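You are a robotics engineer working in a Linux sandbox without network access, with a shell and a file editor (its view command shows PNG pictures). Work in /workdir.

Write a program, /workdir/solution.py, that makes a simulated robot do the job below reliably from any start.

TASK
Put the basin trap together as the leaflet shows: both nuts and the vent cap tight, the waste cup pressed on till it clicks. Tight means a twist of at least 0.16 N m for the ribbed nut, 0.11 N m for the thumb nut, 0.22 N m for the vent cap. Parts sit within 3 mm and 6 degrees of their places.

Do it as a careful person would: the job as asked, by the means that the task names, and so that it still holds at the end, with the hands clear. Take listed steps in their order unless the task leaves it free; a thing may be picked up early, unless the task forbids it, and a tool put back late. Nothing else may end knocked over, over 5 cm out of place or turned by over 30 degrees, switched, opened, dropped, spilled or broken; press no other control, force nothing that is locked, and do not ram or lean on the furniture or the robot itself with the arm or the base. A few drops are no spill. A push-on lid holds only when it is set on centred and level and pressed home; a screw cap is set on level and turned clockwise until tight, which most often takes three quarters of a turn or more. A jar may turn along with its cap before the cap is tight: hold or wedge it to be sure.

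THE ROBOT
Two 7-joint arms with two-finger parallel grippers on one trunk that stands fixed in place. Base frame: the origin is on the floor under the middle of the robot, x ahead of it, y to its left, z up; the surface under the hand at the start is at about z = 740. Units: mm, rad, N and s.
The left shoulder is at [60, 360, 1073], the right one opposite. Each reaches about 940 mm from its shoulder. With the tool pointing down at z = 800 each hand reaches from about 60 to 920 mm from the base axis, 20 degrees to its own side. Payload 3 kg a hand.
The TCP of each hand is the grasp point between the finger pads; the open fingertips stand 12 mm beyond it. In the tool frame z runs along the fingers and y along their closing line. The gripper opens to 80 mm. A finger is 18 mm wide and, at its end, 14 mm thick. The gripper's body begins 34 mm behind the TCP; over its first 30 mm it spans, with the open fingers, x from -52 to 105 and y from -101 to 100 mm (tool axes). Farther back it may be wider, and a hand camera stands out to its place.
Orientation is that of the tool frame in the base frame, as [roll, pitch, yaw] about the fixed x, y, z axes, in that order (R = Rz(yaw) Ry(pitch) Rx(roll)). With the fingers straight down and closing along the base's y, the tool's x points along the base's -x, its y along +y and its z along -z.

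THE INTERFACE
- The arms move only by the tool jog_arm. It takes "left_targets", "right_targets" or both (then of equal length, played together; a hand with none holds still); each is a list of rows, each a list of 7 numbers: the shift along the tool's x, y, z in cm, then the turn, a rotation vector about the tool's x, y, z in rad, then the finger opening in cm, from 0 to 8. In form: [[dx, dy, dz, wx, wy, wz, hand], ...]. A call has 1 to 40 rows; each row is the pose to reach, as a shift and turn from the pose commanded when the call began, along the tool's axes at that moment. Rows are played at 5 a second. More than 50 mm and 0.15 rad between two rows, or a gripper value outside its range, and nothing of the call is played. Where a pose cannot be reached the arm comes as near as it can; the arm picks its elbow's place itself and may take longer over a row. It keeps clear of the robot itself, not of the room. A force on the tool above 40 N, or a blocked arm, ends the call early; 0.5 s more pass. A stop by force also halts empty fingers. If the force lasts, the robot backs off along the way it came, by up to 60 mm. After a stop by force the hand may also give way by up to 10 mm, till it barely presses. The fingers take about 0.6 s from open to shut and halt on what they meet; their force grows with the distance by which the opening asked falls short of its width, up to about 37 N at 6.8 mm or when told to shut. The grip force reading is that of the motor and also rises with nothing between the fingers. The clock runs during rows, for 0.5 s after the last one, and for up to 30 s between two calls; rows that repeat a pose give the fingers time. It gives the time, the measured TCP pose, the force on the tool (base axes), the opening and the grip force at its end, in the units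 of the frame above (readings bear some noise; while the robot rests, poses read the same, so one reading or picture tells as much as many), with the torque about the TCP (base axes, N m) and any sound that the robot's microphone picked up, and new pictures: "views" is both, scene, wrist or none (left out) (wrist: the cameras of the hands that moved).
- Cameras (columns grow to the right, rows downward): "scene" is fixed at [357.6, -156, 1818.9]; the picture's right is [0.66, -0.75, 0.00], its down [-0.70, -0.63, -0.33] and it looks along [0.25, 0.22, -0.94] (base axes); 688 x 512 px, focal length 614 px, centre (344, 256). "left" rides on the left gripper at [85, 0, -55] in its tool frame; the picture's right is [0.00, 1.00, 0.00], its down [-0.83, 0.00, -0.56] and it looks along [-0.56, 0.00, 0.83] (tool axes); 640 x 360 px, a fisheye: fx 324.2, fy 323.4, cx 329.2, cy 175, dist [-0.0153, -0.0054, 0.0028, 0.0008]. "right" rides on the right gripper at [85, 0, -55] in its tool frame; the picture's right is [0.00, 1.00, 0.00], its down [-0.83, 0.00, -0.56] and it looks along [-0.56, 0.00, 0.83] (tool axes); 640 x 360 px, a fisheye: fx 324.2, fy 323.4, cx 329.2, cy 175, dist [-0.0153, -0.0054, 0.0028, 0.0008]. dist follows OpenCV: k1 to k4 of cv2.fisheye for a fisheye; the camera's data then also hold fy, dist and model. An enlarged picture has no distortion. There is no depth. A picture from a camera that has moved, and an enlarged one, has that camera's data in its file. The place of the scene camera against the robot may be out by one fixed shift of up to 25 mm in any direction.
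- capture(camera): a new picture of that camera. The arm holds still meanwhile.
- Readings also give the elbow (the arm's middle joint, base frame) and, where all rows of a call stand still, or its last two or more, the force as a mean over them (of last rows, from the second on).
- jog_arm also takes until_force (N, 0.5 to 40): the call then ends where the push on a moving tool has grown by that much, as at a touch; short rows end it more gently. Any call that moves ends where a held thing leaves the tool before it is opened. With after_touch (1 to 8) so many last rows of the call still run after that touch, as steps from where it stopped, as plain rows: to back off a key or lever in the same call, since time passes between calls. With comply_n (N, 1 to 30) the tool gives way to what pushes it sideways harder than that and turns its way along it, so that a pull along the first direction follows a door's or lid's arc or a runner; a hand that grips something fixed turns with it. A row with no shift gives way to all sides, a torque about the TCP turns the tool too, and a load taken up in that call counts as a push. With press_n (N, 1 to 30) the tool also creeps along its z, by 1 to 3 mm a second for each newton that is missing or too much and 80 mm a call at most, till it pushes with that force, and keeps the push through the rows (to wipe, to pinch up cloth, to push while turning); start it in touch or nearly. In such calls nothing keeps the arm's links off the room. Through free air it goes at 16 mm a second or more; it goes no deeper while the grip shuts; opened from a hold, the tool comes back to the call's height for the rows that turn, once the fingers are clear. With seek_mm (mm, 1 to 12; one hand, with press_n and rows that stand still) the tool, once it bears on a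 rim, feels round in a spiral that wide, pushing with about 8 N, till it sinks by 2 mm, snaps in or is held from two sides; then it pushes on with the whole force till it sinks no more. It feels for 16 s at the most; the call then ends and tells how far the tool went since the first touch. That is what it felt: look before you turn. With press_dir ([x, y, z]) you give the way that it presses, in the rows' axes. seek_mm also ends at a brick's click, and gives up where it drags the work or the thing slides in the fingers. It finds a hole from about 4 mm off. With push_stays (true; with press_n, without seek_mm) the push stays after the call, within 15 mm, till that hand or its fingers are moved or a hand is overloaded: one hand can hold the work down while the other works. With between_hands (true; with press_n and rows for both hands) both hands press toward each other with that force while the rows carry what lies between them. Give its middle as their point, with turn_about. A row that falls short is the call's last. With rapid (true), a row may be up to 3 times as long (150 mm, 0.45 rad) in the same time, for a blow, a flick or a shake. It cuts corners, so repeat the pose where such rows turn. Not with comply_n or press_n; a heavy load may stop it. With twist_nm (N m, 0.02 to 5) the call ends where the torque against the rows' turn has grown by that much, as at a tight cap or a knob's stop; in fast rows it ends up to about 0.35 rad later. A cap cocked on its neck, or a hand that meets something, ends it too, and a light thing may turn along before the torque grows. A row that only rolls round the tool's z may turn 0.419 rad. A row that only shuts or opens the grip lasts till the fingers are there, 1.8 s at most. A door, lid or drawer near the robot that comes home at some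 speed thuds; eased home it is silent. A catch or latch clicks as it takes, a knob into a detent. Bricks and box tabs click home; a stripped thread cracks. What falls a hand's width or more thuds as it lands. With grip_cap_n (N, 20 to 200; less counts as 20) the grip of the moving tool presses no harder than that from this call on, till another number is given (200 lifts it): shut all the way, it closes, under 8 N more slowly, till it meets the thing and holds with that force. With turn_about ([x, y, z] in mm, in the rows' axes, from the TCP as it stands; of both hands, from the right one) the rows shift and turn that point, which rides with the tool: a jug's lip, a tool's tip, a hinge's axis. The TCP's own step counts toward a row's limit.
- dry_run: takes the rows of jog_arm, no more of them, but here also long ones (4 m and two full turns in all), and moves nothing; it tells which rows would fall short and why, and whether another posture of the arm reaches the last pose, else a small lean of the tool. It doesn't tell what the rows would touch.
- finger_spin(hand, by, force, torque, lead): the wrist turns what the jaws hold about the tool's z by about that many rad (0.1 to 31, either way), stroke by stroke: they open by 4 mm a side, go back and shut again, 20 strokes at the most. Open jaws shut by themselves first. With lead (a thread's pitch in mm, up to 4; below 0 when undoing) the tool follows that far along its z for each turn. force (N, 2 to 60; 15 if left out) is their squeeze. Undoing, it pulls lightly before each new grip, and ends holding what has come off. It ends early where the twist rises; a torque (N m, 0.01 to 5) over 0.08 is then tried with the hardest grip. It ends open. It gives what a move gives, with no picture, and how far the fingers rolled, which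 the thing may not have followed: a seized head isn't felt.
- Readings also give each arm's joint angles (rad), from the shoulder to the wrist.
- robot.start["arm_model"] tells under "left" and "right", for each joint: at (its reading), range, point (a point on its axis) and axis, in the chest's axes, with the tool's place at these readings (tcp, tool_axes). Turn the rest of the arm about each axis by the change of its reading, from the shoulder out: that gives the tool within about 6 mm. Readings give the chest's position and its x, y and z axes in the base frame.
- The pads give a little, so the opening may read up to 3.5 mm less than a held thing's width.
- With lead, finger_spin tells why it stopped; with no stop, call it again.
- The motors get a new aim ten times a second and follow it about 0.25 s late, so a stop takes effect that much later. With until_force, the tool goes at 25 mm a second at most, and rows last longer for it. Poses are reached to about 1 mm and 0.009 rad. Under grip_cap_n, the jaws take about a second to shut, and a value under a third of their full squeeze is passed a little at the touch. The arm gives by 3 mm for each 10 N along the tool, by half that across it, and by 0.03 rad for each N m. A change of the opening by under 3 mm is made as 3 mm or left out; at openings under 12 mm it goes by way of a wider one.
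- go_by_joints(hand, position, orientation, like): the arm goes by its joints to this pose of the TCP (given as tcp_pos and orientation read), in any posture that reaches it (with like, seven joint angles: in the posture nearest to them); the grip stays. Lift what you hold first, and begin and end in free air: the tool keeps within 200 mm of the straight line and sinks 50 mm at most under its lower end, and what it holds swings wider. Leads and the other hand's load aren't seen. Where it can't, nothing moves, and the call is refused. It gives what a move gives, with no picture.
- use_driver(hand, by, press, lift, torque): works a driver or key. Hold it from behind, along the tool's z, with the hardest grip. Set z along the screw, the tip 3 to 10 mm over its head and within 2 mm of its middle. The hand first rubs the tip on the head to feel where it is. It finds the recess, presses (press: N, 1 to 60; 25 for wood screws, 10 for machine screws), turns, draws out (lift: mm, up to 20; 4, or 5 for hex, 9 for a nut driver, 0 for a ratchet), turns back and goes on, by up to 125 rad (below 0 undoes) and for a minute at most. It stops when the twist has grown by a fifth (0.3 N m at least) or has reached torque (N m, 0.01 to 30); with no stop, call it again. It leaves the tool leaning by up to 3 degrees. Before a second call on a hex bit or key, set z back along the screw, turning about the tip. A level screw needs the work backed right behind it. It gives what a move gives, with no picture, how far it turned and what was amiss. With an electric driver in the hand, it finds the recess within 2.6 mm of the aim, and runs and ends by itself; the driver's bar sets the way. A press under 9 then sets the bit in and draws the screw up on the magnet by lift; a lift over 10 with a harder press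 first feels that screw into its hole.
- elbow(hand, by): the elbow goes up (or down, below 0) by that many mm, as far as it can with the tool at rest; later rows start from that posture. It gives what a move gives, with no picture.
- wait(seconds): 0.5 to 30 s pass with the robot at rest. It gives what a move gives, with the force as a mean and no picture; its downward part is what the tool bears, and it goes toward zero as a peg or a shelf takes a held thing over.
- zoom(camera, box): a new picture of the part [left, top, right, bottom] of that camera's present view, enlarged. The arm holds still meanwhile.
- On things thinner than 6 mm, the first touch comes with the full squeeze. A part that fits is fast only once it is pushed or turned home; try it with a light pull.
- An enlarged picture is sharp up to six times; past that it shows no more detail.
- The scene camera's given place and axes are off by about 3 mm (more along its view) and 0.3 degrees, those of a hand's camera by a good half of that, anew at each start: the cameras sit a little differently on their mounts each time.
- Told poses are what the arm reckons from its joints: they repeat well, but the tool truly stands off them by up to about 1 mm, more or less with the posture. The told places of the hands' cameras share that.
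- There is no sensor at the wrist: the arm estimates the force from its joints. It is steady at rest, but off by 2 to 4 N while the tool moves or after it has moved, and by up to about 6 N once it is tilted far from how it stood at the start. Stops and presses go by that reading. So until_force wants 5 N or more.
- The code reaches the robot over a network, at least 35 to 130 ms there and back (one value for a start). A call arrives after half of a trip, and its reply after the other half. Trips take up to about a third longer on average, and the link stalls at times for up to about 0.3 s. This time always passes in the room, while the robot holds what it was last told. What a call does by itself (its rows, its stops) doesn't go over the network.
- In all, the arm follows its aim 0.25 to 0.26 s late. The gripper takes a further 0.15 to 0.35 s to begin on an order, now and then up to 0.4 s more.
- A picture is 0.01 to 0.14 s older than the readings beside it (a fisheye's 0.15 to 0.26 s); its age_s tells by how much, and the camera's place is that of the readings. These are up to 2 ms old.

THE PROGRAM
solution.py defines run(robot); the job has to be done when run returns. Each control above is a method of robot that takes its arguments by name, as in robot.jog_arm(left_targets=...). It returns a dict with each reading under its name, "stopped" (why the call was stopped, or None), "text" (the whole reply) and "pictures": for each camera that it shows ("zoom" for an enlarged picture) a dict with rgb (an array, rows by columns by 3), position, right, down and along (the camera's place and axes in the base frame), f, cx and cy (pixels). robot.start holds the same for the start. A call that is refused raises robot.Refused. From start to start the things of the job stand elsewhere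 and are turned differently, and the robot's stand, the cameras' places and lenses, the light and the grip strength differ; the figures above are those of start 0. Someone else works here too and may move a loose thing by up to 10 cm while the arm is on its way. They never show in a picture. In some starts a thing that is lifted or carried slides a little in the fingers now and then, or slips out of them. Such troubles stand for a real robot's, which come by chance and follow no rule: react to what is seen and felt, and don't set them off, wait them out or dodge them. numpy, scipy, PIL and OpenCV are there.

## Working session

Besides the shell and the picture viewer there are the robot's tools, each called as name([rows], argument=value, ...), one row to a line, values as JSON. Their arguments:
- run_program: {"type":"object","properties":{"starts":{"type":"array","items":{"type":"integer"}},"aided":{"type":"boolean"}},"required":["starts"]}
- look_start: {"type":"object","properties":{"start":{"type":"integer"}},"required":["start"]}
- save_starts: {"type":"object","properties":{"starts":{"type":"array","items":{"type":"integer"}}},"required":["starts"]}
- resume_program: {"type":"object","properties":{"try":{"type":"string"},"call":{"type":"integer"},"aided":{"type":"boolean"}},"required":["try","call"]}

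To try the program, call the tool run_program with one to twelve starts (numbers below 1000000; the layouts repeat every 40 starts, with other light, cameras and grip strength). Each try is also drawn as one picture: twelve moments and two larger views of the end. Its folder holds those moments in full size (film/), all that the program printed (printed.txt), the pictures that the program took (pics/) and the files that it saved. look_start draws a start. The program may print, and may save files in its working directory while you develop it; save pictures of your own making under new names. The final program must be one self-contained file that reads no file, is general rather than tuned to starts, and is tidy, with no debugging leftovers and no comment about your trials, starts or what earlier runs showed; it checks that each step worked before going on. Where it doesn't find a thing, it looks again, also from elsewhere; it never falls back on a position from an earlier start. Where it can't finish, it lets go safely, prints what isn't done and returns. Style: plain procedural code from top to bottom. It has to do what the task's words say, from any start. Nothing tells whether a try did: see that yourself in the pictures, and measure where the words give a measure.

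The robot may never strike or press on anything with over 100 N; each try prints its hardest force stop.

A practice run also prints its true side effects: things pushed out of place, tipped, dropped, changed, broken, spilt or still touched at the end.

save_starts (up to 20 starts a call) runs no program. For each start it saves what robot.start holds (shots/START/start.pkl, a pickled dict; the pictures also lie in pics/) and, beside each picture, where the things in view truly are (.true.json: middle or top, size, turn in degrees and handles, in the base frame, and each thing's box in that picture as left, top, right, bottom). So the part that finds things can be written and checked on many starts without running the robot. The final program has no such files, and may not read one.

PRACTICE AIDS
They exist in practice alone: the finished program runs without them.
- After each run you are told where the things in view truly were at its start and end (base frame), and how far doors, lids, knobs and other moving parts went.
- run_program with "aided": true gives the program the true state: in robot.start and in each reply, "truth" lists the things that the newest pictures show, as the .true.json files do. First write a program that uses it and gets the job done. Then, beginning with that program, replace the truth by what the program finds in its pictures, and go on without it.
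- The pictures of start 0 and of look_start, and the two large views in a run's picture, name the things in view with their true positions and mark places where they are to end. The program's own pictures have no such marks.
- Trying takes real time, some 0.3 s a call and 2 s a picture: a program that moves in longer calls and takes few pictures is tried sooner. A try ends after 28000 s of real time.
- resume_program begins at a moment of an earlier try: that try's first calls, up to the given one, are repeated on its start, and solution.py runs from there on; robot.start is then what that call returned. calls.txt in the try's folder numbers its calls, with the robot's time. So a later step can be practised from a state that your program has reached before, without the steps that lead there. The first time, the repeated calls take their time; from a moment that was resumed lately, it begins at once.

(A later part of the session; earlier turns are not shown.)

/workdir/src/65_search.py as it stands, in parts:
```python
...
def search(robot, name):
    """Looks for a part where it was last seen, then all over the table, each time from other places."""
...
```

```bash
cd /workdir; cat src/10_shapes.py; cat src/65_search.py
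```

```text
"""Puts the basin trap together as the leaflet shows. Units: mm, rad, N."""
from collections import namedtuple

import cv2
import numpy as np
from scipy.optimize import least_squares, linear_sum_assignment
from scipy.spatial.transform import Rotation

UP = np.array([0.0, 0.0, 1.0])
TABLE = 740.0
CHANCE = np.random.default_rng(0)


# ---------------------------------------------------------------- the parts

def ring_profile(inner, outer, height, inner_bevel, outer_bevel):
    a, b = inner_bevel, outer_bevel
    return [(inner + a, 0), (outer - b, 0), (outer, b), (outer, height - b), (outer - b, height),
            (inner + a, height), (inner, height - a), (inner, a)]


# Every part is round. Its half section is a list of (radius, height over its foot).
# The two necks of the trap body count their heights from their rims.
PROFILE = {
    'pipe': [(13.35, 0), (15, 0), (15.95, 1), (15.95, 56.1), (16, 56.1), (16, 62), (15.95, 62), (15.95, 84),
             (15, 85), (13.35, 85)],
    'washer': ring_profile(16.5, 20.65, 8, 1.0, 0.8),
    'nut': [(22.7, 0), (25.9, 0), (25.9, 23.8), (24.7, 25), (16.75, 25), (16.75, 22.5), (21.4, 22.5), (21.4, 1.3)],
    'ring': ring_profile(18.55, 23.4, 5, 1.3, 1.3),
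    'seat': [(0, 0), (10.8, 0), (12, 1.2), (12, 14.3), (15.95, 14.3), (15.95, 22), (14.95, 23), (9.65, 23), (8.45, 21.8),
             (8.45, 3), (0, 3)],
    'float': [(0, 0), (7.1, 0), (8, 0.9), (8, 15), (7.1, 15.9), (6, 15.9), (6, 31.8), (5.15, 32.7), (0, 32.7)],
    'cap': [(19.65, 0), (22.75, 0), (22.75, 39.5), (21.5, 40.8), (0, 40.8), (0, 38), (18.4, 38), (18.4, 1.25)],
    'cup': [(16.5, 0), (20.4, 0), (20.4, 35.8), (28.3, 35.8), (28.3, 39.2), (20.4, 39.2), (20.4, 43.3), (19.4, 44.3),
            (17.35, 44.3), (17.35, 26), (4.5, 26), (4.5, 42.7), (3, 42.7), (3, 66.5), (2, 67.5), (0, 67.5), (0, 22),
            (16.5, 22)],
    'gasket': ring_profile(20.9, 28.3, 6, 1.0, 0.4),
    'strainer': [(3.6, 0), (28.3, 0), (28.3, 2), (27.3, 3), (8, 3), (8, 11), (3.6, 11)],
    'thumb': [(4.35, 0), (11.85, 0), (12.35, 0.6), (12.35, 11), (11.35, 12), (3.7, 12), (3.35, 11.65), (3.35, 1)],
    'cover': [(15, 0), (16.4, 0), (17.15, 0.8), (17.15, 11.6), (26.9, 11.6), (26.9, 16.25), (18, 18.8), (9, 20.4), (0, 21),
              (0, 11.6), (13.5, 11.6), (13.5, 1.5)],
    'inlet': [(16.4, -40), (20.85, -40), (20.85, -1), (19.85, 0), (17.9, 0), (16.4, -1.5)],
    'vent': [(12.5, -45), (20.85, -45), (20.85, -22), (23.35, -22), (23.35, -18), (17.95, -18), (17.95, -1.2),
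             (16.75, 0), (13.7, 0), (12.5, -1.2)],
}
RADIUS = {name: max(r for r, z in section) for name, section in PROFILE.items()}
BORE = {name: min(r for r, z in section) for name, section in PROFILE.items()}
HEIGHT = {name: max(z for r, z in section) for name, section in PROFILE.items()}
RINGS = ('washer', 'ring', 'gasket')
TITLE = {'pipe': 'inlet pipe', 'washer': 'blue washer', 'nut': 'ribbed nut', 'ring': 'red ring', 'seat': 'valve seat',
         'float': 'valve float', 'cap': 'vent cap', 'cup': 'waste cup', 'gasket': 'black gasket', 'strainer': 'strainer',
         'thumb': 'thumb nut', 'cover': 'drain cover', 'inlet': 'inlet neck', 'vent': 'vent neck'}

# The leaflet's steps in their order. Each gives the part's neck and what it is aimed at, then three heights of its
# foot over the neck's rim: where it is clear of everything, where the hand brings it, and where it ends.
Step = namedtuple('Step', 'neck guide clear set_on home')
STEPS = {
    'pipe': Step('inlet', 'inlet', 0, -30.5, -30.5),
    'washer': Step('inlet', 'pipe', 54.5, 52.5, 0),
    'nut': Step('inlet', 'pipe', 54.5, -4.5, -13.5),
    'ring': Step('vent', 'vent', 0, -1.2, -18),
    'seat': Step('vent', 'vent', 0, -14.3, -14.3),
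    'float': Step('vent', 'seat', 8.7, -11.5, -11),
    'cap': Step('vent', 'seat', 22.5, -2.4, -12),
    'cup': Step('inlet', 'pipe', 54.5, 36.4, 35.1),
    'gasket': Step('inlet', 'cup', 102.6, 78, 74.3),
    'strainer': Step('inlet', 'cup', 102.6, 80.4, 80.4),
    'thumb': Step('inlet', 'cup', 102.6, 96.7, 91.8),
    'cover': Step('inlet', 'thumb', 104, 92, 92),
}
# The height of the fingertips over a part's foot and the opening that the jaws then read. Rings are held by their wall.
GRIP = {'pipe': (62, 31.2), 'washer': (1.6, 5), 'nut': (17, 50.7), 'ring': (1.4, 5.5), 'seat': (15.5, 31.2),
        'float': (22, 10.6), 'cap': (22, 45.5), 'cup': (28, 55.6), 'gasket': (1.4, 7.8), 'strainer': (4, 14.8),
        'thumb': (2.2, 23.6), 'cover': (5, 52.4)}
# A part that has fallen over is gripped where it is widest, so far over its foot.
WAIST = {'pipe': 60, 'nut': 15, 'seat': 18, 'float': 14, 'cap': 22, 'cup': 37.5, 'strainer': 3, 'thumb': 9, 'cover': 13.5}
# The twist to which the threads are turned (N m), well over what counts as tight, and their pitch.
THREADS = {'nut': (0.3, 3), 'cap': (0.36, 3), 'thumb': (0.2, 1)}
# A ring is tipped by so much as it goes on, so that its far side hooks over first.
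HOOK = {'washer': 0.11, 'ring': 0.11, 'gasket': 0.0}
# The jaws open so far to let go of a ring.
RELEASE = {'washer': 18, 'ring': 17, 'gasket': 13}
FINGERTIP = 12.3
PALM = 34.0


def steps_before(name):
    return list(STEPS)[:list(STEPS).index(name)]


# ---------------------------------------------------------------- geometry

def unit(v):
    return v / np.maximum(np.linalg.norm(v, axis=-1, keepdims=True), 1e-9)


def turn(vector):
    return Rotation.from_rotvec(vector).as_matrix()


def angle_between(a, b):
    return float(np.arccos(np.clip(a @ b, -1, 1)))


def swing(a, b):
    """The shortest turn that takes the direction a to b."""
    normal = np.cross(a, b)
    if np.linalg.norm(normal) < 1e-6:
        normal = np.cross(a, [0.6, 0.8, 0.0])
    return turn(unit(normal) * angle_between(a, b))


def circle(radius, height, count):
    a = (np.arange(count) + 0.5) * 2 * np.pi / count
    return np.c_[radius * np.cos(a), radius * np.sin(a), np.full(count, float(height))]


def hull_points(name, foot, axis, above=-99):
    """Points on the rims of a part that stands with its foot and axis as given."""
    local = np.vstack([circle(r, max(z, above), 20) for r, z in PROFILE[name]])
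    return foot + local @ swing(UP, axis).T


def skin(name):
    """Circles on a part's surface, about a millimetre apart."""
    section = np.array(PROFILE[name], float)
    return np.array([circle(*(a + (b - a) * s), 20) for a, b in zip(section, np.roll(section, -1, 0))
                     for s in np.arange(0, 1, 1 / np.ceil(np.linalg.norm(b - a)))])


SKIN = {name: skin(name) for name in PROFILE}


def resting_tilts(name):
    """For each degree of tilt, the tilt (rad) at which a part comes to rest when it is let go so on the table."""
    rims, tilts = SKIN[name][:, 0], np.radians(np.arange(181))
    radii = np.hypot(rims[:, 0], rims[:, 1])
    moments = cv2.moments(np.float32(PROFILE[name]))
    middle = moments['m11'] / moments['m10']
    height = (np.outer(np.sin(tilts), radii) + np.outer(np.cos(tilts), middle - rims[:, 2])).max(1)
    lower = np.array([max(k - 3, 0) + height[max(k - 3, 0):k + 4].argmin() for k in range(181)])
    for _ in range(7):
        lower = lower[lower]
    return tilts[lower]


RESTS = {name: resting_tilts(name) for name in STEPS}


def tilt_of(axis):
    return angle_between(axis, UP)


def upright(axis):
    return tilt_of(axis) < 0.15


def on_its_side(axis):
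    return np.hypot(*axis[:2]) > 0.15


def level(axis):
    return abs(axis[2]) > np.cos(0.04)


def leaning(tilt, towards):
    """The axis of a part that is tilted so far in this direction."""
    return np.array([np.sin(tilt) * np.cos(towards), np.sin(tilt) * np.sin(towards), np.cos(tilt)])


def middle_of(name, foot, axis):
    return foot + axis * HEIGHT[name] / 2


def laid(name, place, axis):
    """The foot of a part with this axis that lies on the level of a place, with its middle over it."""
    foot = place - axis * HEIGHT[name] / 2
    return foot + UP * (place[2] - hull_points(name, foot, axis)[:, 2].min())


def project(picture, points):
    """The pixels at which a picture shows points of the base frame."""
    d = (points - picture['position']) @ np.array([picture['right'], picture['down'], picture['along']]).T
    x, y, z = d[..., 0], d[..., 1], d[..., 2]
    if picture.get('model') == 'fisheye':
        r = np.maximum(np.hypot(x, y), 1e-6)
        t = np.arctan2(r, z)
        scale = t * np.polyval([*picture['dist'][::-1], 1], t * t) / r
    else:
        scale = 1 / np.maximum(z, 1e-3)
    return np.stack([picture['cx'] - 0.5 + picture['f'] * x * scale,
                     picture['cy'] - 0.5 + picture.get('fy', picture['f']) * y * scale], -1)


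def paint_hull(mask, picture, points):
    if ((points - picture['position']) @ picture['along']).min() > 1 or picture.get('model') == 'fisheye':
        pixels = np.clip(project(picture, points), -5000, 5000).round().astype(np.int32)
        cv2.fillConvexPoly(mask, cv2.convexHull(pixels), 1)


# ---------------------------------------------------------------- looking for a part that has gone astray

def forget(name):
    """Notes that a part isn't where it was thought to be, and gives the trouble to raise."""
    foot, axis = PARTS.pop(name)
    LAST_SEEN[name] = middle_of(name, foot, axis)
    return Trouble(f'the {TITLE[name]} is not where it should be')


def examine(robot, hand, name, guesses):
    """The fit that a close picture bears out best, starting from these guesses at a part's foot and axis; None if none."""
    picture = close_up(robot, hand, np.vstack([hull_points(name, *guess) for guess in guesses]), 12)
    fits = [fit_part(picture, name, foot, axis, 8, 5, tilt, -99, stack_under(name, foot))
            for foot, axis in guesses for tilt in ((0, 0.3) if level(axis) else (0.3,))]
    for fit in sorted(fits, key=lambda fit: -fit.support):
        if (fit.share > 0.72 and hull_points(name, fit.foot, fit.axis)[:, 2].min() > TABLE - 5
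                and colour_share(picture, ARMS[hand]['table tint'], name, fit) > 0.35):
            return fit


def found(name, fit):
    foot, axis = fit.foot, fit.axis
    if name in RINGS and axis[2] < 0:
        foot, axis = foot + axis * HEIGHT[name], -axis
    PARTS[name] = foot, axis
    LAST_SEEN.pop(name)


def find_on_neck(robot, name):
    """Looks for a part on its neck, from where it belongs up to where it may have caught."""
    step = STEPS[name]
    rim = PARTS[step.neck][0]
    guesses = [(rim + UP * z, UP) for z in np.arange(step.home, max(step.set_on, step.home) + 12, 8)]
    if name in RINGS:
        for towards in np.radians(np.arange(0, 360, 45)):
            axis = leaning(0.45, towards)
            guesses.append((rim + UP * (step.set_on - 5) + 2 * axis * [1, 1, 0], axis))
    for pose in viewpoints(name, rim + UP * step.set_on).values():
        travel(robot, pose.hand, pose.at, pose.axes, 80)
        fit = examine(robot, pose.hand, name, guesses)
        if fit:
            return fit


def best_view(name, foot, axis):
    """The pose from which a hand sees most of a loose part, from as near as may be; None if no hand gets over it."""
    points, field, poses = hull_points(name, foot, axis), heights(PARTS), []
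    for hand, arm in ARMS.items():
        for rise in (45, 85, 125, 165):
            at = np.r_[middle_of(name, foot, axis)[:2], points[:, 2].max() + rise]
            for pose in (pose for pose in poses_over(hand, at, tool_points(80), field, TABLE, -20) if pose.ease >= 0):
                eye = pose.at + pose.axes @ arm['lens']['position']
                rays = points + (eye - points) * np.linspace(0.08, 0.8, 20)[:, None, None]
                share = (rays[..., 2] > field[cells_of(rays)]).all(0).mean()
                poses.append(pose._replace(ease=pose.ease + 30 * share + (165 - rise) / 10))
    return easiest(poses)


def find_on_table(robot, name, spots):
    """Looks for a part, standing or fallen, in wide views of these spots, and then closely where it seems to be."""
    views = look_at(robot, spots)
    note_parts(views)
    PARTS.pop(name, None)
    for poses in likely_poses(views, name)[:3]:
        guesses = [(foot, axis) for k, (foot, axis, fit) in enumerate(poses) if k < 3 or level(axis)]
        guesses += [(foot + axis * HEIGHT[name], -axis) for foot, axis in guesses if not level(axis)]
        pose = best_view(name, *guesses[0])
        if pose:
            travel(robot, pose.hand, pose.at, pose.axes, 80)
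            fit = examine(robot, pose.hand, name, guesses)
            if fit:
                middle = middle_of(name, fit.foot, fit.axis)
                rests = laid(name, np.r_[middle[:2], ground(middle)], fit.axis)
                return fit._replace(foot=rests) if abs(rests[2] - fit.foot[2]) < 3 else fit


def search(robot, name):
    """Looks for a part where it was last seen, then all over the table, each time from other places."""
    x, y = place = LAST_SEEN[name][:2]
    shift = CHANCE.uniform(-70, 70, 2)
    PARTS.pop(name, None)
    at_neck = np.linalg.norm(place - PARTS[STEPS[name].neck][0][:2]) < 60 and all(n in MOUNTED for n in steps_before(name))
    fit = (at_neck and find_on_neck(robot, name)
           or find_on_table(robot, name, [(x - 70, y - 70), (x - 70, y + 70), (x + 110, y)])
           or find_on_table(robot, name, table_spots(shift[0] + [-120, 110], shift[1] + [-500, -170, 170, 500])))
    if not fit:
        raise Trouble(f'the {TITLE[name]} is not to be seen')
    found(name, fit)
```

```bash
cd /workdir; cat > dev/t_var.py <<'EOF'
import glob,re,sys
rows=[]
for d in sorted(sum((glob.glob('runs/%s_*'%a) for a in sys.argv[1:]),[])):
    L=open(d+'/log.txt').read().split('\n')
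    print('####',d)
    var=None; first=True; cur=None
    for l in L:
        m=re.search(r'VARIANT (\w+)',l)
        if m: var=m[1]; first=True; continue
        m=re.match(r'\[(\d+) t\d+\] PEEK (\w+) (\w+) (.*)',l)
        if m:
            if m[3]=='held': cur=[m[1],var,'1st' if first else 'again','held',m[4]]
            elif cur: cur+=['open',m[4]]
            continue
        if cur and 'FIT' in l and 'in_place washer' in l and len(cur)<8:
            t=re.search(r'true (.*)',l); cur+=['end',t[1] if t else None]
        if cur and re.search(r'-> (True|False)',l):
            print('  ',*cur,l.split('-> ')[1]); cur=None; first=False
        if 'TROUBLE in mount' in l or 'left the tool' in l: print('        ',l[:150])
EOF
python3 dev/t_var.py 044
```

```text
#### runs/044_start164
   88 F 1st held ([689.0, 16.0, 923.0], 3) open ([689.0, 16.0, 917.0], 15) end [689.0, 16.0, 917.0] tilt 15 False
         [93 t210] !! TROUBLE in mount the blue washer is not where it should be
   167 A 1st held ([689.0, 16.0, 922.0], 1) open ([689.0, 14.0, 869.0], 0) end [689.0, 14.0, 869.0] tilt 0 True
   231 B 1st held ([689.0, 16.0, 923.0], 1) open ([688.0, 16.0, 917.0], 23) end [688.0, 16.0, 917.0] tilt 23 False
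         [236 t463] !! TROUBLE in mount the blue washer is not where it should be
   257 B again held ([690.0, 16.0, 923.0], 1) open ([690.0, 15.0, 869.0], 0) end [690.0, 15.0, 869.0] tilt 0 True
   322 C 1st held ([690.0, 16.0, 922.0], 3) open ([690.0, 14.0, 869.0], 0) end [690.0, 14.0, 869.0] tilt 0 True
         [372 t712] !! TROUBLE in mount the blue washer is not where it should be
   398 D 1st held ([690.0, 16.0, 922.0], 5) open ([689.0, 16.0, 869.0], 0) end [689.0, 16.0, 869.0] tilt 0 True
   462 E 1st held ([690.0, 16.0, 924.0], 1) open ([691.0, 15.0, 869.0], 0) end [691.0, 15.0, 869.0] tilt 0 True
   526 F 1st held ([689.0, 17.0, 922.0], 4) open ([691.0, 16.0, 869.0], 0) end [691.0, 16.0, 869.0] tilt 0 True
   590 A 1st held ([691.0, 16.0, 922.0], 2) open ([691.0, 15.0, 869.0], 0) end [691.0, 15.0, 869.0] tilt 0 True
   654 B 1st held ([690.0, 16.0, 923.0], 2) open ([692.0, 16.0, 869.0], 0) end [692.0, 16.0, 869.0] tilt 0 True
#### runs/044_start166
   88 E 1st held ([640.0, 65.0, 922.0], 1) open ([640.0, 64.0, 869.0], 0) end [640.0, 64.0, 869.0] tilt 0 True
   157 F 1st held ([640.0, 65.0, 924.0], 4) open ([647.0, 64.0, 923.0], 3) end [695.0, 57.0, 908.0] tilt 1 False
         [162 t344] !! TROUBLE in mount the blue washer is not where it should be
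         [200 t472] !! TROUBLE in mount the blue washer is not to be seen
         [236 t598] !! TROUBLE in mount the blue washer is not to be seen
         [271 t716] !! TROUBLE in mount the blue washer is not to be seen
         [305 t838] !! TROUBLE in mount the blue washer is not to be seen
#### runs/044_start168
   89 E 1st held ([690.0, 15.0, 924.0], 2) open ([690.0, 15.0, 914.0], 17) end [690.0, 15.0, 914.0] tilt 17 False
         [94 t210] !! TROUBLE in mount the blue washer is not where it should be
   171 F 1st held ([689.0, 15.0, 923.0], 3) open ([689.0, 16.0, 869.0], 0) end [689.0, 16.0, 869.0] tilt 0 True
   240 A 1st held ([689.0, 14.0, 922.0], 1) open ([688.0, 15.0, 869.0], 0) end [688.0, 15.0, 869.0] tilt 0 True
   308 B 1st held ([689.0, 15.0, 924.0], 2) open ([689.0, 16.0, 917.0], 16) end [689.0, 16.0, 917.0] tilt 16 False
         [313 t621] !! TROUBLE in mount the blue washer is not where it should be
   348 B again held ([689.0, 16.0, 923.0], 1) open ([690.0, 16.0, 869.0], 0) end [690.0, 16.0, 869.0] tilt 0 True
   415 C 1st held ([691.0, 15.0, 922.0], 4) open ([691.0, 14.0, 917.0], 18) end [691.0, 14.0, 917.0] tilt 18 False
         [420 t819] !! TROUBLE in mount the blue washer is not where it should be
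         [434 t866] !! TROUBLE in mount the blue washer is not where it should be
         [495 t1007] !! TROUBLE in mount the blue washer is not where it should be
   526 D 1st held ([689.0, 14.0, 921.0], 6) open ([690.0, 14.0, 869.0], 0) end [690.0, 14.0, 869.0] tilt 0 True
   596 E 1st held ([690.0, 16.0, 922.0], 1) open ([690.0, 15.0, 916.0], 11) end [690.0, 15.0, 916.0] tilt 11 False
         [601 t1214] !! TROUBLE in mount the blue washer is not where it should be
         [624 t1282] travel<put_down  l [567.8  17.9 855.8] w 0.0 F [-0.4  0.6 -0.6]  ['heard: thud', 'stopped in row 8 (left hand): the held thing left the to
   696 F 1st held ([690.0, 15.0, 923.0], 4) open ([690.0, 16.0, 869.0], 0) end [690.0, 16.0, 869.0] tilt 0 True
   764 A 1st held ([690.0, 15.0, 922.0], 2) open ([691.0, 14.0, 869.0], 0) end [691.0, 14.0, 869.0] tilt 0 True
         [792 t1614] travel<put_down  l [589.3 -45.4 851.6] w 0.0 F [ 0.5 -0.1  0. ]  ['heard: thud', 'stopped in row 9 (left hand): the held thing left the to
         [835 t1704] travel<set_on  r [631.6  -6.5 950.8] w 0.0 F [ 1.1 -0.5 -1.5]  ['heard: thud', 'stopped in row 5 (right hand): the held thing left the too
         [835 t1704] !! TROUBLE in mount the blue washer slipped out of the fingers
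   866 B 1st held ([690.0, 16.0, 924.0], 2) open ([690.0, 15.0, 869.0], 0) end [690.0, 15.0, 869.0] tilt 0 True
   934 C 1st held ([690.0, 15.0, 922.0], 4) open ([691.0, 15.0, 915.0], 15) end [691.0, 15.0, 915.0] tilt 15 False
         [939 t1908] !! TROUBLE in mount the blue washer is not where it should be
   1018 D 1st held ([690.0, 16.0, 921.0], 6) open ([691.0, 15.0, 869.0], 0) end [691.0, 15.0, 869.0] tilt 0 True
   1087 E 1st held ([689.0, 16.0, 923.0], 2) open ([690.0, 15.0, 869.0], 0) end [690.0, 15.0, 869.0] tilt 0 True
   1159 F 1st held ([690.0, 16.0, 923.0], 176) open None end None True
   1227 A 1st held ([689.0, 15.0, 923.0], 178) open ([690.0, 15.0, 869.0], 180) end [690.0, 15.0, 869.0] tilt 180 True
   1295 B 1st held ([689.0, 15.0, 924.0], 178) open ([689.0, 15.0, 916.0], 168) end [689.0, 15.0, 916.0] tilt 168 False
         [1300 t2599] !! TROUBLE in mount the blue washer is not where it should be
   1378 C 1st held ([688.0, 15.0, 922.0], 177) open ([690.0, 15.0, 869.0], 180) end [690.0, 15.0, 869.0] tilt 180 True
   1447 D 1st held ([690.0, 16.0, 921.0], 174) open ([691.0, 15.0, 917.0], 160) end [691.0, 15.0, 917.0] tilt 160 False
         [1452 t2897] !! TROUBLE in mount the blue washer is not where it should be
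   1472 D again held ([691.0, 14.0, 921.0], 173) open None end None True
#### runs/044_start171
   86 F 1st held ([589.0, 114.0, 922.0], 4) open ([585.0, 112.0, 924.0], 4) end [590.0, 113.0, 917.0] tilt 26 False
         [91 t200] !! TROUBLE in mount the blue washer is not where it should be
   110 F again held ([590.0, 115.0, 921.0], 5) open ([588.0, 115.0, 917.0], 24) end [588.0, 115.0, 917.0] tilt 24 False
         [115 t241] !! TROUBLE in mount the blue washer is not where it should be
         [128 t278] !! TROUBLE in mount the blue washer is not where it should be
   202 A 1st held ([590.0, 115.0, 922.0], 2) open ([590.0, 114.0, 869.0], 0) end [590.0, 114.0, 869.0] tilt 0 True
   268 B 1st held ([589.0, 114.0, 924.0], 2) open ([589.0, 115.0, 869.0], 0) end [589.0, 115.0, 869.0] tilt 0 True
   335 C 1st held ([589.0, 115.0, 922.0], 4) open ([589.0, 115.0, 869.0], 0) end [589.0, 115.0, 869.0] tilt 0 True
   401 D 1st held ([590.0, 115.0, 921.0], 6) open ([591.0, 114.0, 869.0], 0) end [591.0, 114.0, 869.0] tilt 0 True
   471 E 1st held ([589.0, 116.0, 923.0], 1) open ([590.0, 116.0, 869.0], 0) end [590.0, 116.0, 869.0] tilt 0 True
   538 F 1st held ([589.0, 114.0, 923.0], 4) open ([589.0, 115.0, 869.0], 0) end [589.0, 115.0, 869.0] tilt 0 True
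   604 A 1st held ([591.0, 114.0, 922.0], 2) open ([596.0, 115.0, 924.0], 3) end [645.0, 111.0, 907.0] tilt 2 False
         [609 t1190] !! TROUBLE in mount the blue washer is not where it should be
   659 A again held ([590.0, 115.0, 923.0], 1) open ([590.0, 115.0, 869.0], 0) end [590.0, 115.0, 869.0] tilt 0 True
   726 B 1st held ([591.0, 115.0, 923.0], 1) open ([590.0, 115.0, 869.0], 0) end [590.0, 115.0, 869.0] tilt 0 True
   792 C 1st held ([590.0, 114.0, 922.0], 4) open ([591.0, 115.0, 869.0], 0) end [591.0, 115.0, 869.0] tilt 0 True
         [848 t1684] !! TROUBLE in mount the blue washer is not where it should be
         [874 t1744] !! TROUBLE in mount the blue washer is not to be seen
         [898 t1800] !! TROUBLE in mount the blue washer is not to be seen
         [924 t1860] !! TROUBLE in mount the blue washer is not to be seen
         [949 t1918] !! TROUBLE in mount the blue washer is not to be seen
#### runs/044_start172
   89 B 1st held ([640.0, 16.0, 923.0], 1) open ([641.0, 15.0, 869.0], 0) end [641.0, 15.0, 869.0] tilt 0 True
   156 C 1st held ([640.0, 15.0, 922.0], 3) open ([639.0, 17.0, 917.0], 29) end [639.0, 17.0, 917.0] tilt 29 False
         [161 t320] !! TROUBLE in mount the blue washer is not where it should be
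   184 C again held ([640.0, 16.0, 920.0], 3) open ([639.0, 15.0, 869.0], 0) end [639.0, 15.0, 869.0] tilt 0 True
   252 D 1st held ([640.0, 15.0, 921.0], 6) open ([639.0, 14.0, 869.0], 0) end [639.0, 14.0, 869.0] tilt 0 True
   320 E 1st held ([640.0, 15.0, 923.0], 2) open ([640.0, 14.0, 869.0], 0) end [640.0, 14.0, 869.0] tilt 0 True
   388 F 1st held ([641.0, 14.0, 924.0], 4) open ([641.0, 14.0, 917.0], 18) end [641.0, 14.0, 917.0] tilt 18 False
         [393 t758] !! TROUBLE in mount the blue washer is not where it should be
         [407 t803] !! TROUBLE in mount the blue washer is not where it should be
   483 A 1st held ([640.0, 15.0, 922.0], 2) open ([641.0, 15.0, 869.0], 0) end [641.0, 15.0, 869.0] tilt 0 True
         [498 t994] travel<put_down  l [518.   19.7 861.2] w 0.0 F [-0.1 -0.7  0.3]  ['stopped in row 7 (left hand): the held thing left the tool; the commande
         [529 t1076] take<bring  l [498.7  97.5 783.7] w 12.5 F [-0.2  0.1 -0.2]  ['stopped in row 4 (left hand): the held thing left the tool; the commanded p
         [529 t1076] !! TROUBLE in mount the inlet pipe slipped out of the fingers
         [581 t1199] travel<set_on  r [533.  -14.  913.9] w 0.1 F [-0.9 -0.4 -2.6]  ['heard: thud', 'stopped in row 5 (right hand): the held thing left the too
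         [581 t1199] !! TROUBLE in mount the blue washer slipped out of the fingers
   612 B 1st held ([640.0, 16.0, 923.0], 1) open ([640.0, 16.0, 869.0], 0) end [640.0, 16.0, 869.0] tilt 0 True
   682 C 1st held ([639.0, 15.0, 922.0], 4) open ([641.0, 15.0, 869.0], 0) end [641.0, 15.0, 869.0] tilt 0 True
   752 D 1st held ([640.0, 15.0, 921.0], 6) open ([643.0, 14.0, 917.0], 30) end [643.0, 14.0, 917.0] tilt 30 False
         [757 t1529] !! TROUBLE in mount the blue washer is not where it should be
   781 D again held ([640.0, 14.0, 920.0], 5) open ([641.0, 15.0, 917.0], 17) end [641.0, 15.0, 917.0] tilt 17 False
         [786 t1590] !! TROUBLE in mount the blue washer is not where it should be
   866 E 1st held ([640.0, 16.0, 924.0], 2) open ([639.0, 15.0, 869.0], 0) end [639.0, 15.0, 869.0] tilt 0 True
   934 F 1st held ([641.0, 15.0, 923.0], 4) open ([639.0, 16.0, 869.0], 0) end [639.0, 16.0, 869.0] tilt 0 True
   1002 A 1st held ([640.0, 14.0, 922.0], 1) open ([641.0, 14.0, 917.0], 17) end [641.0, 14.0, 917.0] tilt 17 False
         [1007 t2006] !! TROUBLE in mount the blue washer is not where it should be
   1085 B 1st held ([639.0, 16.0, 924.0], 2) open ([639.0, 15.0, 869.0], 0) end [639.0, 15.0, 869.0] tilt 0 True
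   1153 C 1st held ([640.0, 15.0, 922.0], 4) open ([641.0, 15.0, 917.0], 18) end [641.0, 15.0, 917.0] tilt 18 False
         [1158 t2295] !! TROUBLE in mount the blue washer is not where it should be
   1178 C again held ([641.0, 16.0, 921.0], 2) open ([641.0, 15.0, 869.0], 0) end [641.0, 15.0, 869.0] tilt 0 True
   1248 D 1st held ([640.0, 15.0, 921.0], 5) open ([641.0, 15.0, 915.0], 14) end [641.0, 15.0, 915.0] tilt 14 False
         [1253 t2467] !! TROUBLE in mount the blue washer is not where it should be
   1334 E 1st held ([640.0, 15.0, 923.0], 2) open ([640.0, 14.0, 869.0], 0) end [640.0, 14.0, 869.0] tilt 0 True
         [1362 t2694] travel<put_down  l [501.8 -86.1 861. ] w 0.0 F [ 1.   1.1 -2. ]  ['heard: thud', 'stopped in row 18 (left hand): the held thing left the 
   1415 F 1st held ([639.0, 16.0, 923.0], 4) open ([640.0, 15.0, 869.0], 0) end [640.0, 15.0, 869.0] tilt 0 True
         [1430 t2824] travel<put_down  l [518.3  19.  860.6] w 0.0 F [-0.9  1.7 -0.5]  ['heard: thud', 'stopped in row 7 (left hand): the held thing left the t
   1505 A 1st held ([640.0, 15.0, 922.0], 2) open ([641.0, 16.0, 869.0], 0) end [641.0, 16.0, 869.0] tilt 0 True
#### runs/044_start174
   86 E 1st held ([639.0, 15.0, 923.0], 2) open ([640.0, 15.0, 869.0], 0) end [640.0, 15.0, 869.0] tilt 0 True
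   166 F 1st held ([641.0, 15.0, 923.0], 4) open ([640.0, 16.0, 869.0], 0) end [640.0, 16.0, 869.0] tilt 0 True
   247 A 1st held ([639.0, 17.0, 922.0], 2) open ([640.0, 16.0, 869.0], 0) end [640.0, 16.0, 869.0] tilt 0 True
   328 B 1st held ([640.0, 16.0, 923.0], 2) open ([639.0, 16.0, 869.0], 0) end [639.0, 16.0, 869.0] tilt 0 True
         [367 t757] !! TROUBLE in mount the inlet pipe is not where it should be
         [389 t815] travel<set_on  r [482.  -40.5 866.9] w 0.0 F [-0.7 -1.2  0.2]  ['stopped in row 1 (right hand): the held thing left the tool; the commanded
         [389 t815] !! TROUBLE in mount the inlet pipe slipped out of the fingers
         [455 t983] !! TROUBLE in mount the blue washer is not to be seen
         [482 t1058] !! TROUBLE in mount the blue washer is not to be seen
         [508 t1131] !! TROUBLE in mount the blue washer is not to be seen
         [536 t1207] !! TROUBLE in mount the blue washer is not to be seen
         [563 t1281] !! TROUBLE in mount the blue washer is not to be seen
#### runs/044_start175
   87 B 1st held ([690.0, 116.0, 923.0], 1) open ([691.0, 116.0, 869.0], 0) end [691.0, 116.0, 869.0] tilt 0 True
         [137 t295] !! TROUBLE in mount the blue washer is not where it should be
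   164 C 1st held ([690.0, 115.0, 922.0], 177) open ([688.0, 114.0, 917.0], 156) end [688.0, 114.0, 917.0] tilt 156 False
         [169 t350] !! TROUBLE in mount the blue washer is not where it should be
   190 C again held ([690.0, 115.0, 921.0], 176) open ([688.0, 115.0, 918.0], 152) end [688.0, 115.0, 918.0] tilt 152 False
         [195 t394] !! TROUBLE in mount the blue washer is not where it should be
   215 C again held ([690.0, 115.0, 922.0], 175) open ([689.0, 114.0, 917.0], 156) end [689.0, 114.0, 917.0] tilt 156 False
         [220 t438] !! TROUBLE in mount the blue washer is not where it should be
   240 C again held ([690.0, 115.0, 922.0], 176) open ([689.0, 115.0, 915.0], 169) end [689.0, 115.0, 915.0] tilt 169 False
         [245 t483] !! TROUBLE in mount the blue washer is not where it should be
#### runs/044_start176
   88 E 1st held ([591.0, 115.0, 923.0], 1) open ([590.0, 115.0, 869.0], 0) end [590.0, 115.0, 869.0] tilt 0 True
   154 F 1st held ([589.0, 115.0, 922.0], 4) open ([590.0, 116.0, 869.0], 0) end [590.0, 116.0, 869.0] tilt 0 True
   220 A 1st held ([590.0, 116.0, 922.0], 2) open ([586.0, 114.0, 923.0], 3) end [476.0, -365.0, 761.0] tilt 91 False
         [225 t455] !! TROUBLE in mount the blue washer is not where it should be
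         [257 t557] !! TROUBLE in mount the blue washer is not to be seen
         [292 t664] !! TROUBLE in mount the blue washer is not to be seen
         [324 t769] !! TROUBLE in mount the blue washer is not to be seen
         [357 t877] !! TROUBLE in mount the blue washer is not to be seen
#### runs/044_start179
   87 F 1st held ([639.0, 165.0, 923.0], 4) open ([640.0, 165.0, 869.0], 0) end [640.0, 165.0, 869.0] tilt 0 True
   150 A 1st held ([640.0, 165.0, 922.0], 2) open ([639.0, 165.0, 869.0], 0) end [639.0, 165.0, 869.0] tilt 0 True
   213 B 1st held ([640.0, 165.0, 923.0], 2) open ([641.0, 165.0, 869.0], 0) end [641.0, 165.0, 869.0] tilt 0 True
   276 C 1st held ([639.0, 165.0, 922.0], 4) open ([639.0, 165.0, 869.0], 0) end [639.0, 165.0, 869.0] tilt 0 True
         [314 t574] travel<set_on  l [560.2 179.  949. ] w 0.0 F [0.4 0.7 0.5]  ['stopped in row 6 (left hand): the held thing left the tool; the commanded pos
         [314 t574] !! TROUBLE in mount the inlet pipe slipped out of the fingers
         [323 t592] !! TROUBLE in mount no hand gets at the inlet pipe
         [332 t617] !! TROUBLE in mount no hand gets at the inlet pipe
         [341 t642] !! TROUBLE in mount no hand gets at the inlet pipe
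#### runs/044_start201
         [64 t156] travel<set_on  l [418.  336.5 838.7] w 0.0 F [-0.1  2.9  1. ]  ['stopped in row 1 (left hand): the held thing left the tool; the commanded p
         [64 t156] !! TROUBLE in mount the inlet pipe slipped out of the fingers
   106 D 1st held ([591.0, -35.0, 921.0], 5) open ([590.0, -35.0, 869.0], 0) end [590.0, -35.0, 869.0] tilt 0 True
   173 E 1st held ([589.0, -35.0, 924.0], 2) open ([589.0, -35.0, 869.0], 0) end [589.0, -35.0, 869.0] tilt 0 True
   241 F 1st held ([591.0, -35.0, 923.0], 4) open ([590.0, -34.0, 869.0], 0) end [590.0, -34.0, 869.0] tilt 0 True
   309 A 1st held ([588.0, -35.0, 922.0], 2) open ([590.0, -36.0, 869.0], 0) end [590.0, -36.0, 869.0] tilt 0 True
   377 B 1st held ([589.0, -35.0, 923.0], 2) open ([589.0, -35.0, 869.0], 0) end [589.0, -35.0, 869.0] tilt 0 True
   445 C 1st held ([589.0, -35.0, 922.0], 3) open ([590.0, -36.0, 869.0], 0) end [590.0, -36.0, 869.0] tilt 0 True
         [461 t871] travel<put_down  l [464.5  14.1 855.7] w 0.0 F [1.  1.3 0.1]  ['stopped in row 9 (left hand): the held thing left the tool; the commanded p
   534 D 1st held ([590.0, -35.0, 921.0], 6) open ([596.0, -37.0, 923.0], 5) end [643.0, -48.0, 908.0] tilt 1 False
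         [539 t1031] !! TROUBLE in mount the blue washer is not where it should be
         [574 t1148] !! TROUBLE in mount the blue washer is not to be seen
         [609 t1263] !! TROUBLE in mount the blue washer is not to be seen
         [643 t1378] !! TROUBLE in mount the blue washer is not to be seen
         [679 t1495] !! TROUBLE in mount the blue washer is not to be seen
```

```bash
cd /workdir; ls runs/044_start166 | head -20; ls runs/044_start166/pics | wc -l; ls runs/044_start166/pics | sed -n 50,110p | tr '\n' ' '; grep -n "^\[1[3-6][0-9] " runs/044_start166/log.txt | cut -c1-230 | sed -n 1,60p
```

```text
calls.pkl
calls.txt
film
film.png
fit_001_inlet.jpg
fit_001_inlet.pkl
fit_002_inlet.jpg
fit_002_inlet.pkl
fit_003_inlet.jpg
fit_003_inlet.pkl
fit_004_vent.jpg
fit_004_vent.pkl
fit_005_vent.jpg
fit_005_vent.pkl
fit_006_vent.jpg
fit_006_vent.pkl
fit_007_inlet.jpg
fit_007_inlet.pkl
fit_008_vent.jpg
fit_008_vent.pkl
188
094_zoom.png 104_zoom.json 104_zoom.png 105_zoom.json 105_zoom.png 112_left.json 112_left.png 114_left.json 114_left.png 117_zoom.json 117_zoom.png 121_zoom.json 121_zoom.png 136_zoom.json 136_zoom.png 152_zoom.json 152_zoom.png 160_zoom.json 160_zoom.png 161_zoom.json 161_zoom.png 168_zoom.json 168_zoom.png 173_zoom.json 173_zoom.png 182_zoom.json 182_zoom.png 183_zoom.json 183_zoom.png 189_right.json 189_right.png 191_right.json 191_right.png 195_zoom.json 195_zoom.png 199_zoom.json 199_zoom.png 204_zoom.json 204_zoom.png 209_left.json 209_left.png 212_left.json 212_left.png 216_right.json 216_right.png 219_left.json 219_left.png 221_left.json 221_left.png 225_left.json 225_left.png 227_left.json 227_left.png 231_right.json 231_right.png 233_right.json 233_right.png 236_right.json 236_right.png 238_right.json 238_right.png 85:[130 t289]   FIT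 23 check_load pipe [639.5   62.93 903.25] d(tool) [-1.1 -0.4  0.9] tilt [0.1 0. ] up 0 share 0.96 sup 66 col 0.98  true [640.0, 64.0, 947.0] tilt 0
86:[131 t289]   FIT 24 set_on inlet [639.49  64.58 865.14] d(tool) [ 0.1  0.  -0.1] tilt [-0.   0.4] up 0 share 0.80 sup 17  
87:[132 t292] set_on<mount  l [639.7  65.4 943.1] w 31.5 F [0.2 1.4 1.8]  
88:[133 t295] set_on<mount  l [639.8  65.7 909.6] w 31.5 F [-0.8  1.2  5.1] {'until_force': 6} 
89:[134 t297] let_go<set_on  l [639.9  65.7 908.7] w 44.5 F [0.2 0.8 2. ]  
90:[135 t298] let_go<set_on  l [639.6  65.4 944.9] w 44.5 F [0.3 0.3 1.2]  
91:[135 t298] == in_place pipe
92:[138 t301]   FIT 25 in_place pipe [639.7   64.55 834.31] d(tool) [0.  0.2 0.2] tilt [-0.3  0.2] up 0 share 0.95 sup 50 col 0.98  true [640.0, 65.0, 877.0] tilt 0
93:[138 t301]   FIT 26 in_place pipe [639.89  64.31 834.31] d(tool) [-0.3  0.3  0.2] tilt [-0.1  0.1] up 0 share 0.95 sup 51 col 0.97  true [640.0, 65.0, 877.0] tilt 0
94:[138 t301]   -> True
95:[138 t301] VARIANT F
96:[138 t301] == mount washer
97:[142 t316]   FIT 27 aim_at washer [511.14 140.48 738.61] d(tool) [-0.1 -0.2  1.4] tilt [ 0.1 -0.3] up 0 share 1.00 sup 78 col 0.97  true [511.0, 141.0, 744.0] tilt 0
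98:[143 t318] take<fetch  r [495.  139.4 768.9] w 15.3 F [-0.2 -2.   2. ]  
99:[144 t320] take<fetch  r [495.4 139.7 752.6] w 15.3 F [-0.4 -1.4  3.5] {'until_force': 5} ['TOUCH']
100:[145 t321] take<fetch  r [493.2 137.4 754.5] w 15.3 F [ 0.4 -0.6  1.3]  
101:[146 t323] take<fetch  r [493.3 138.2 754.3] w 4.8 F [ 0.4 -0.6  1.8]  
102:[147 t325] take<fetch  r [493.6 138.  778.8] w 4.8 F [-0.3  1.1  0.2]  
103:[150 t330]   FIT 28 check_load washer [639.25  65.81 957.97] d(tool) [-0.1  0.4  1.6] tilt [-0.1 -0.1] up 6 share 0.97 sup 42 col 0.94  true [640.0, 66.0, 963.0] tilt 6
104:[151 t330]   FIT 29 set_on pipe [639.47  64.89 833.74] d(tool) [-0.1  0.1  0.8] tilt [-0.1  6.3] up 0 share 0.96 sup 43 col 0.94  true [640.0, 65.0, 877.0] tilt 0
105:[152 t332] set_on<mount  r [626.2  67.5 942.3] w 4.8 F [-0.8  0.8  1.9]  
106:[153 t334] set_on<mount  r [626.4  67.7 937.2] w 4.8 F [-1.8  0.6  2.8]  
107:[154 t335] set_on<mount  r [624.4  67.1 937.9] w 4.8 F [-1.2  0.8  1.8]  
108:[155 t336] set_on<mount  r [624.5  67.1 935.5] w 4.8 F [-1.1  0.3  1.2] {'until_force': 6} 
109:[156 t337] set_on<mount  r [624.   67.5 935.5] w 4.8 F [-1.6  0.2  1. ]  
110:[157 t337] PEEK F held ([640.0, 65.0, 924.0], 4)
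111:[158 t339] let_go<set_on  r [623.7  67.5 935.4] w 17.8 F [-1.7  0.3  0.8]  
112:[159 t339] PEEK F open ([647.0, 64.0, 923.0], 3)
113:[160 t341] let_go<set_on  r [624.1  67.6 970.2] w 17.8 F [-1.2 -0.2 -1.4]  
114:[160 t341] == in_place washer
115:[162 t344]   FIT 30 in_place washer [639.32  63.83 857.28] d(tool) [0.7 0.1 7.7] tilt [-0.1 -0.1] up 0 share 0.69 sup 8 col 0.01  true [695.0, 57.0, 908.0] tilt 1
116:[162 t344]   FIT 31 in_place washer [639.23  61.29 859.18] d(tool) [ 3.2 -0.2  5.8] tilt [-9.3  1.1] up 9 share 0.65 sup -0 col 0.02  true [695.0, 57.0, 908.0] tilt 1
117:[162 t344]   -> False
118:[162 t344] !! TROUBLE in mount the blue washer is not where it should be
119:[162 t344] == mount washer
120:[162 t344] == search washer
121:[164 t352] park<travel  r [ 348.9 -428.6 1123.1] w 80.0 F [ 0.7 -0.2  0.3]  ['heard: thud, thud, thud, thud']
122:[166 t358]   FIT 32 examine washer [639.21  65.5  859.49] d(tool) [1.1 0.1 5.5] tilt [ 0.2 -0.2] up 0 share 0.50 sup -8 col 0.01  true [-261.0, 3694.0, 21.0] tilt 90
123:[166 t358]   FIT 33 examine washer [640.52  59.31 857.91] d(tool) [-5.2 -0.6  7.1] tilt [25.3  7.2] up 27 share 0.77 sup 10 col 0.01  true [-261.0, 3694.0, 21.0] tilt 90
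124:[166 t358]   FIT 34 examine washer [638.    66.97 864.59] d(tool) [ 2.8 -0.6  8.4] tilt [ 0.2 -0.2] up 0 share 0.46 sup -17 col 0.01  true [-261.0, 3694.0, 21.0] tilt 90
125:[166 t358]   FIT 35 examine washer [641.29  61.6  861.03] d(tool) [-3.3  0.9 12. ] tilt [17.1 -6.3] up 18 share 0.64 sup -2 col 0.03  true [-261.0, 3694.0, 21.0] tilt 90
126:[166 t358]   FIT 36 examine washer [637.04  69.22 870.63] d(tool) [ 5.3 -0.8 10.4] tilt [ 0.2 -0.2] up 0 share 0.52 sup -11 col 0.01  true [-261.0, 3694.0, 21.0] tilt 90
127:[166 t358]   FIT 37 examine washer [639.04  66.44 873.95] d(tool) [2.  0.2 7.1] tilt [15.9 -4.7] up 17 share 0.48 sup -11 col 0.01  true [-261.0, 3694.0, 21.0] tilt 90
128:[166 t358]   FIT 38 examine washer [636.32  69.51 880.25] d(tool) [ 5.8 -1.5  8.8] tilt [ 0.2 -0.2] up 0 share 0.38 sup -26 col 0.01  true [-261.0, 3694.0, 21.0] tilt 90
129:[166 t358]   FIT 39 examine washer [638.    68.21 881.45] d(tool) [ 4.  -0.3  7.6] tilt [21.9 -2.4] up 22 share 0.47 sup -13 col 0.01  true [-261.0, 3694.0, 21.0] tilt 90
130:[166 t358]   FIT 40 examine washer [636.    69.08 888.31] d(tool) [ 5.4 -1.9  8.7] tilt [ 0.2 -0.2] up 0 share 0.32 sup -42 col 0.04  true [-261.0, 3694.0, 21.0] tilt 90
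131:[166 t358]   FIT 41 examine washer [635.44  68.37 889.05] d(tool) [ 4.9 -2.6  8. ] tilt [-19.2   6.1] up 21 share 0.38 sup -34 col 0.19  true [-261.0, 3694.0, 21.0] tilt 90
132:[166 t358]   FIT 42 examine washer [636.12  70.62 903.79] d(tool) [ 6.9 -1.3  1.2] tilt [ 0.2 -0.2] up 0 share 0.32 sup -45 col 0.10  true [-261.0, 3694.0, 21.0] tilt 90
133:[166 t358]   FIT 43 examine washer [642.4   61.72 898.4 ] d(tool) [-3.5  1.9  6.6] tilt [ 25.9 -14.9] up 31 share 0.38 sup -42 col 0.15  true [-261.0, 3694.0, 21.0] tilt 90
134:[166 t358]   FIT 44 examine washer [635.48  65.38 907.68] d(tool) [ 2.1 -3.5  5.3] tilt [ 0.2 -0.2] up 0 share 0.29 sup -62 col 0.05  true [-261.0, 3694.0, 21.0] tilt 90
135:[166 t358]   FIT 45 examine washer [637.95  66.08 906.08] d(tool) [ 2.  -1.   6.9] tilt [ 13.9 -17.4] up 23 share 0.34 sup -54 col 0.15  true [-261.0, 3694.0, 21.0] tilt 90
136:[166 t358]   FIT 46 examine washer [630.5   71.93 920.5 ] d(tool) [ 9.9 -6.3  0.6] tilt [ 0.2 -0.2] up 0 share 0.27 sup -76 col 0.04  true [-261.0, 3694.0, 21.0] tilt 90
137:[166 t358]   FIT 47 examine washer [635.19  64.07 911.9 ] d(tool) [ 0.9 -4.2  9.1] tilt [-9.9  1.6] up 10 share 0.38 sup -54 col 0.01  true [-261.0, 3694.0, 21.0] tilt 90
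138:[166 t358]   FIT 48 examine washer [635.76  66.03 920.01] d(tool) [ 2.6 -3.   9. ] tilt [ 0.2 -0.2] up 0 share 0.26 sup -85 col 0.01  true [-261.0, 3694.0, 21.0] tilt 90
139:[166 t358]   FIT 49 examine washer [629.59  72.73 926.9 ] d(tool) [10.9 -6.9  2.2] tilt [-20.5   6.1] up 22 share 0.34 sup -57 col 0.01  true [-261.0, 3694.0, 21.0] tilt 90
140:[166 t358]   FIT 50 examine washer [639.54  63.57 902.85] d(tool) [-0.6 -1.   9.7] tilt [12.3 32.2] up 37 share 0.40 sup -44 col 0.15  true [-261.0, 3694.0, 21.0] tilt 90
141:[166 t358]   FIT 51 examine washer [635.06  64.01 904.77] d(tool) [ 0.5 -5.1  7.8] tilt [27.5 31.3] up 47 share 0.43 sup -37 col 0.16  true [-261.0, 3694.0, 21.0] tilt 90
142:[166 t358]   FIT 52 examine washer [635.44  63.79 905.74] d(tool) [-0.3 -4.3  6.8] tilt [32.3 30.4] up 51 share 0.50 sup -27 col 0.16  true [-261.0, 3694.0, 21.0] tilt 90
143:[166 t358]   FIT 53 examine washer [642.91  66.71 905.47] d(tool) [0.3 4.4 7. ] tilt [ 29.4 -29.8] up 47 share 0.41 sup -39 col 0.13  true [-261.0, 3694.0, 21.0] tilt 90
144:[166 t358]   FIT 54 examine washer [642.92  66.87 905.58] d(tool) [1.  4.9 6.9] tilt [ 28.7 -30.6] up 47 share 0.41 sup -36 col 0.15  true [-261.0, 3694.0, 21.0] tilt 90
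```

```bash
cd /workdir; ls runs/044_start166/pics | head -50 | tr '\n' ' '; sed -n 150,165p runs/044_start166/calls.txt | cut -c1-150; python3 - <<'EOF'
from PIL import Image
d='runs/044_start166/pics/'
import glob
print(sorted(glob.glob(d+'1[12]*png')))
EOF
```

```text
000_left.json 000_left.png 000_right.json 000_right.png 000_scene.json 000_scene.png 005_left.json 005_left.png 008_left.json 008_left.png 012_right.json 012_right.png 015_right.json 015_right.png 019_left.json 019_left.png 022_left.json 022_left.png 026_right.json 026_right.png 028_right.json 028_right.png 033_zoom.json 033_zoom.png 035_zoom.json 035_zoom.png 039_zoom.json 039_zoom.png 047_zoom.json 047_zoom.png 050_zoom.json 050_zoom.png 052_zoom.json 052_zoom.png 061_zoom.json 061_zoom.png 065_zoom.json 065_zoom.png 070_zoom.json 070_zoom.png 076_zoom.json 076_zoom.png 083_zoom.json 083_zoom.png 084_zoom.json 084_zoom.png 092_zoom.json 092_zoom.png 094_zoom.json 094_zoom.png 150 329.7 s zoom
151 330.2 s zoom
152 332.5 s jog_arm
153 333.9 s jog_arm
154 335.0 s jog_arm
155 335.8 s jog_arm
156 336.8 s jog_arm
157 336.8 s capture
158 339.4 s jog_arm
159 339.5 s capture
160 341.1 s jog_arm
161 343.8 s jog_arm
162 343.9 s zoom
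163 345.6 s jog_arm
164 352.2 s jog_arm
165 357.8 s jog_arm
['runs/044_start166/pics/112_left.png', 'runs/044_start166/pics/114_left.png', 'runs/044_start166/pics/117_zoom.png', 'runs/044_start166/pics/121_zoom.png']
```

```bash
cd /workdir; ls runs/044_start166/pics | grep png | tr '\n' ' '; ls runs/044_start166 | grep -v fit_ | tr '\n' ' '; ls runs/044_start166/film
```

```text
000_left.png 000_right.png 000_scene.png 005_left.png 008_left.png 012_right.png 015_right.png 019_left.png 022_left.png 026_right.png 028_right.png 033_zoom.png 035_zoom.png 039_zoom.png 047_zoom.png 050_zoom.png 052_zoom.png 061_zoom.png 065_zoom.png 070_zoom.png 076_zoom.png 083_zoom.png 084_zoom.png 092_zoom.png 094_zoom.png 104_zoom.png 105_zoom.png 112_left.png 114_left.png 117_zoom.png 121_zoom.png 136_zoom.png 152_zoom.png 160_zoom.png 161_zoom.png 168_zoom.png 173_zoom.png 182_zoom.png 183_zoom.png 189_right.png 191_right.png 195_zoom.png 199_zoom.png 204_zoom.png 209_left.png 212_left.png 216_right.png 219_left.png 221_left.png 225_left.png 227_left.png 231_right.png 233_right.png 236_right.png 238_right.png 242_zoom.png 247_zoom.png 252_left.png 255_left.png 258_right.png 262_left.png 264_left.png 266_left.png 268_left.png 271_right.png 273_right.png 276_right.png 278_right.png 281_zoom.png 286_zoom.png 290_left.png 293_left.png 297_right.png 300_left.png 302_left.png 304_left.png 306_left.png 310_right.png 312_right.png 314_right.png 316_right.png 319_zoom.png 324_zoom.png 328_left.png 330_left.png 334_right.png 337_left.png 339_left.png 341_left.png 343_left.png 346_right.png 349_right.png 351_right.png 353_right.png calls.pkl calls.txt film film.png log.txt pics printed.txt solution.py state_119.pkl state_138.pkl state_162.pkl state_200.pkl state_236.pkl state_271.pkl state_53.pkl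 state_71.pkl view_001.jpg view_001.pkl view_002.jpg view_002.pkl view_003.jpg view_003.pkl view_004.jpg view_004.pkl view_005.jpg view_005.pkl view_006.jpg view_006.pkl view_007.jpg view_007.pkl view_008.jpg view_008.pkl view_009.jpg view_009.pkl view_010.jpg view_010.pkl view_011.jpg view_011.pkl view_012.jpg view_012.pkl view_013.jpg view_013.pkl view_014.jpg view_014.pkl view_015.jpg view_015.pkl view_016.jpg view_016.pkl view_017.jpg view_017.pkl view_018.jpg view_018.pkl view_019.jpg view_019.pkl view_020.jpg view_020.pkl view_021.jpg view_021.pkl view_022.jpg view_022.pkl view_023.jpg view_023.pkl view_024.jpg view_024.pkl view_025.jpg view_025.pkl view_026.jpg view_026.pkl view_027.jpg view_027.pkl view_028.jpg view_028.pkl view_029.jpg view_029.pkl view_030.jpg view_030.pkl view_031.jpg view_031.pkl view_032.jpg view_032.pkl view_033.jpg view_033.pkl view_034.jpg view_034.pkl view_035.jpg view_035.pkl view_036.jpg view_036.pkl view_037.jpg view_037.pkl view_038.jpg view_038.pkl view_039.jpg view_039.pkl view_040.jpg view_040.pkl view_041.jpg view_041.pkl view_042.jpg view_042.pkl view_043.jpg view_043.pkl view_044.jpg view_044.pkl view_045.jpg view_045.pkl view_046.jpg view_046.pkl view_047.jpg view_047.pkl view_048.jpg view_048.pkl view_049.jpg view_049.pkl view_050.jpg view_050.pkl view_051.jpg view_051.pkl view_052.jpg view_052.pkl 00_0s.png
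01_25s.png
02_78s.png
03_105s.png
04_141s.png
05_181s.png
06_252s.png
07_326s.png
08_417s.png
09_531s.png
10_740s.png
11_838s.png
```

```bash
cd /workdir; python3 - <<'EOF'
from PIL import Image
d='runs/044_start166/pics/'
ims=[Image.open(d+n).convert('RGB') for n in ('112_left.png','114_left.png','189_right.png','191_right.png')]
W=Image.new('RGB',(1400,1000))
for k,im in enumerate(ims):
    c=im.crop((230,130,430,273)).resize((700,500),Image.LANCZOS)
    W.paste(c,((k%2)*700,(k//2)*500))
W.save('/tmp/a.png')
EOF
```

```text
(no output)
```

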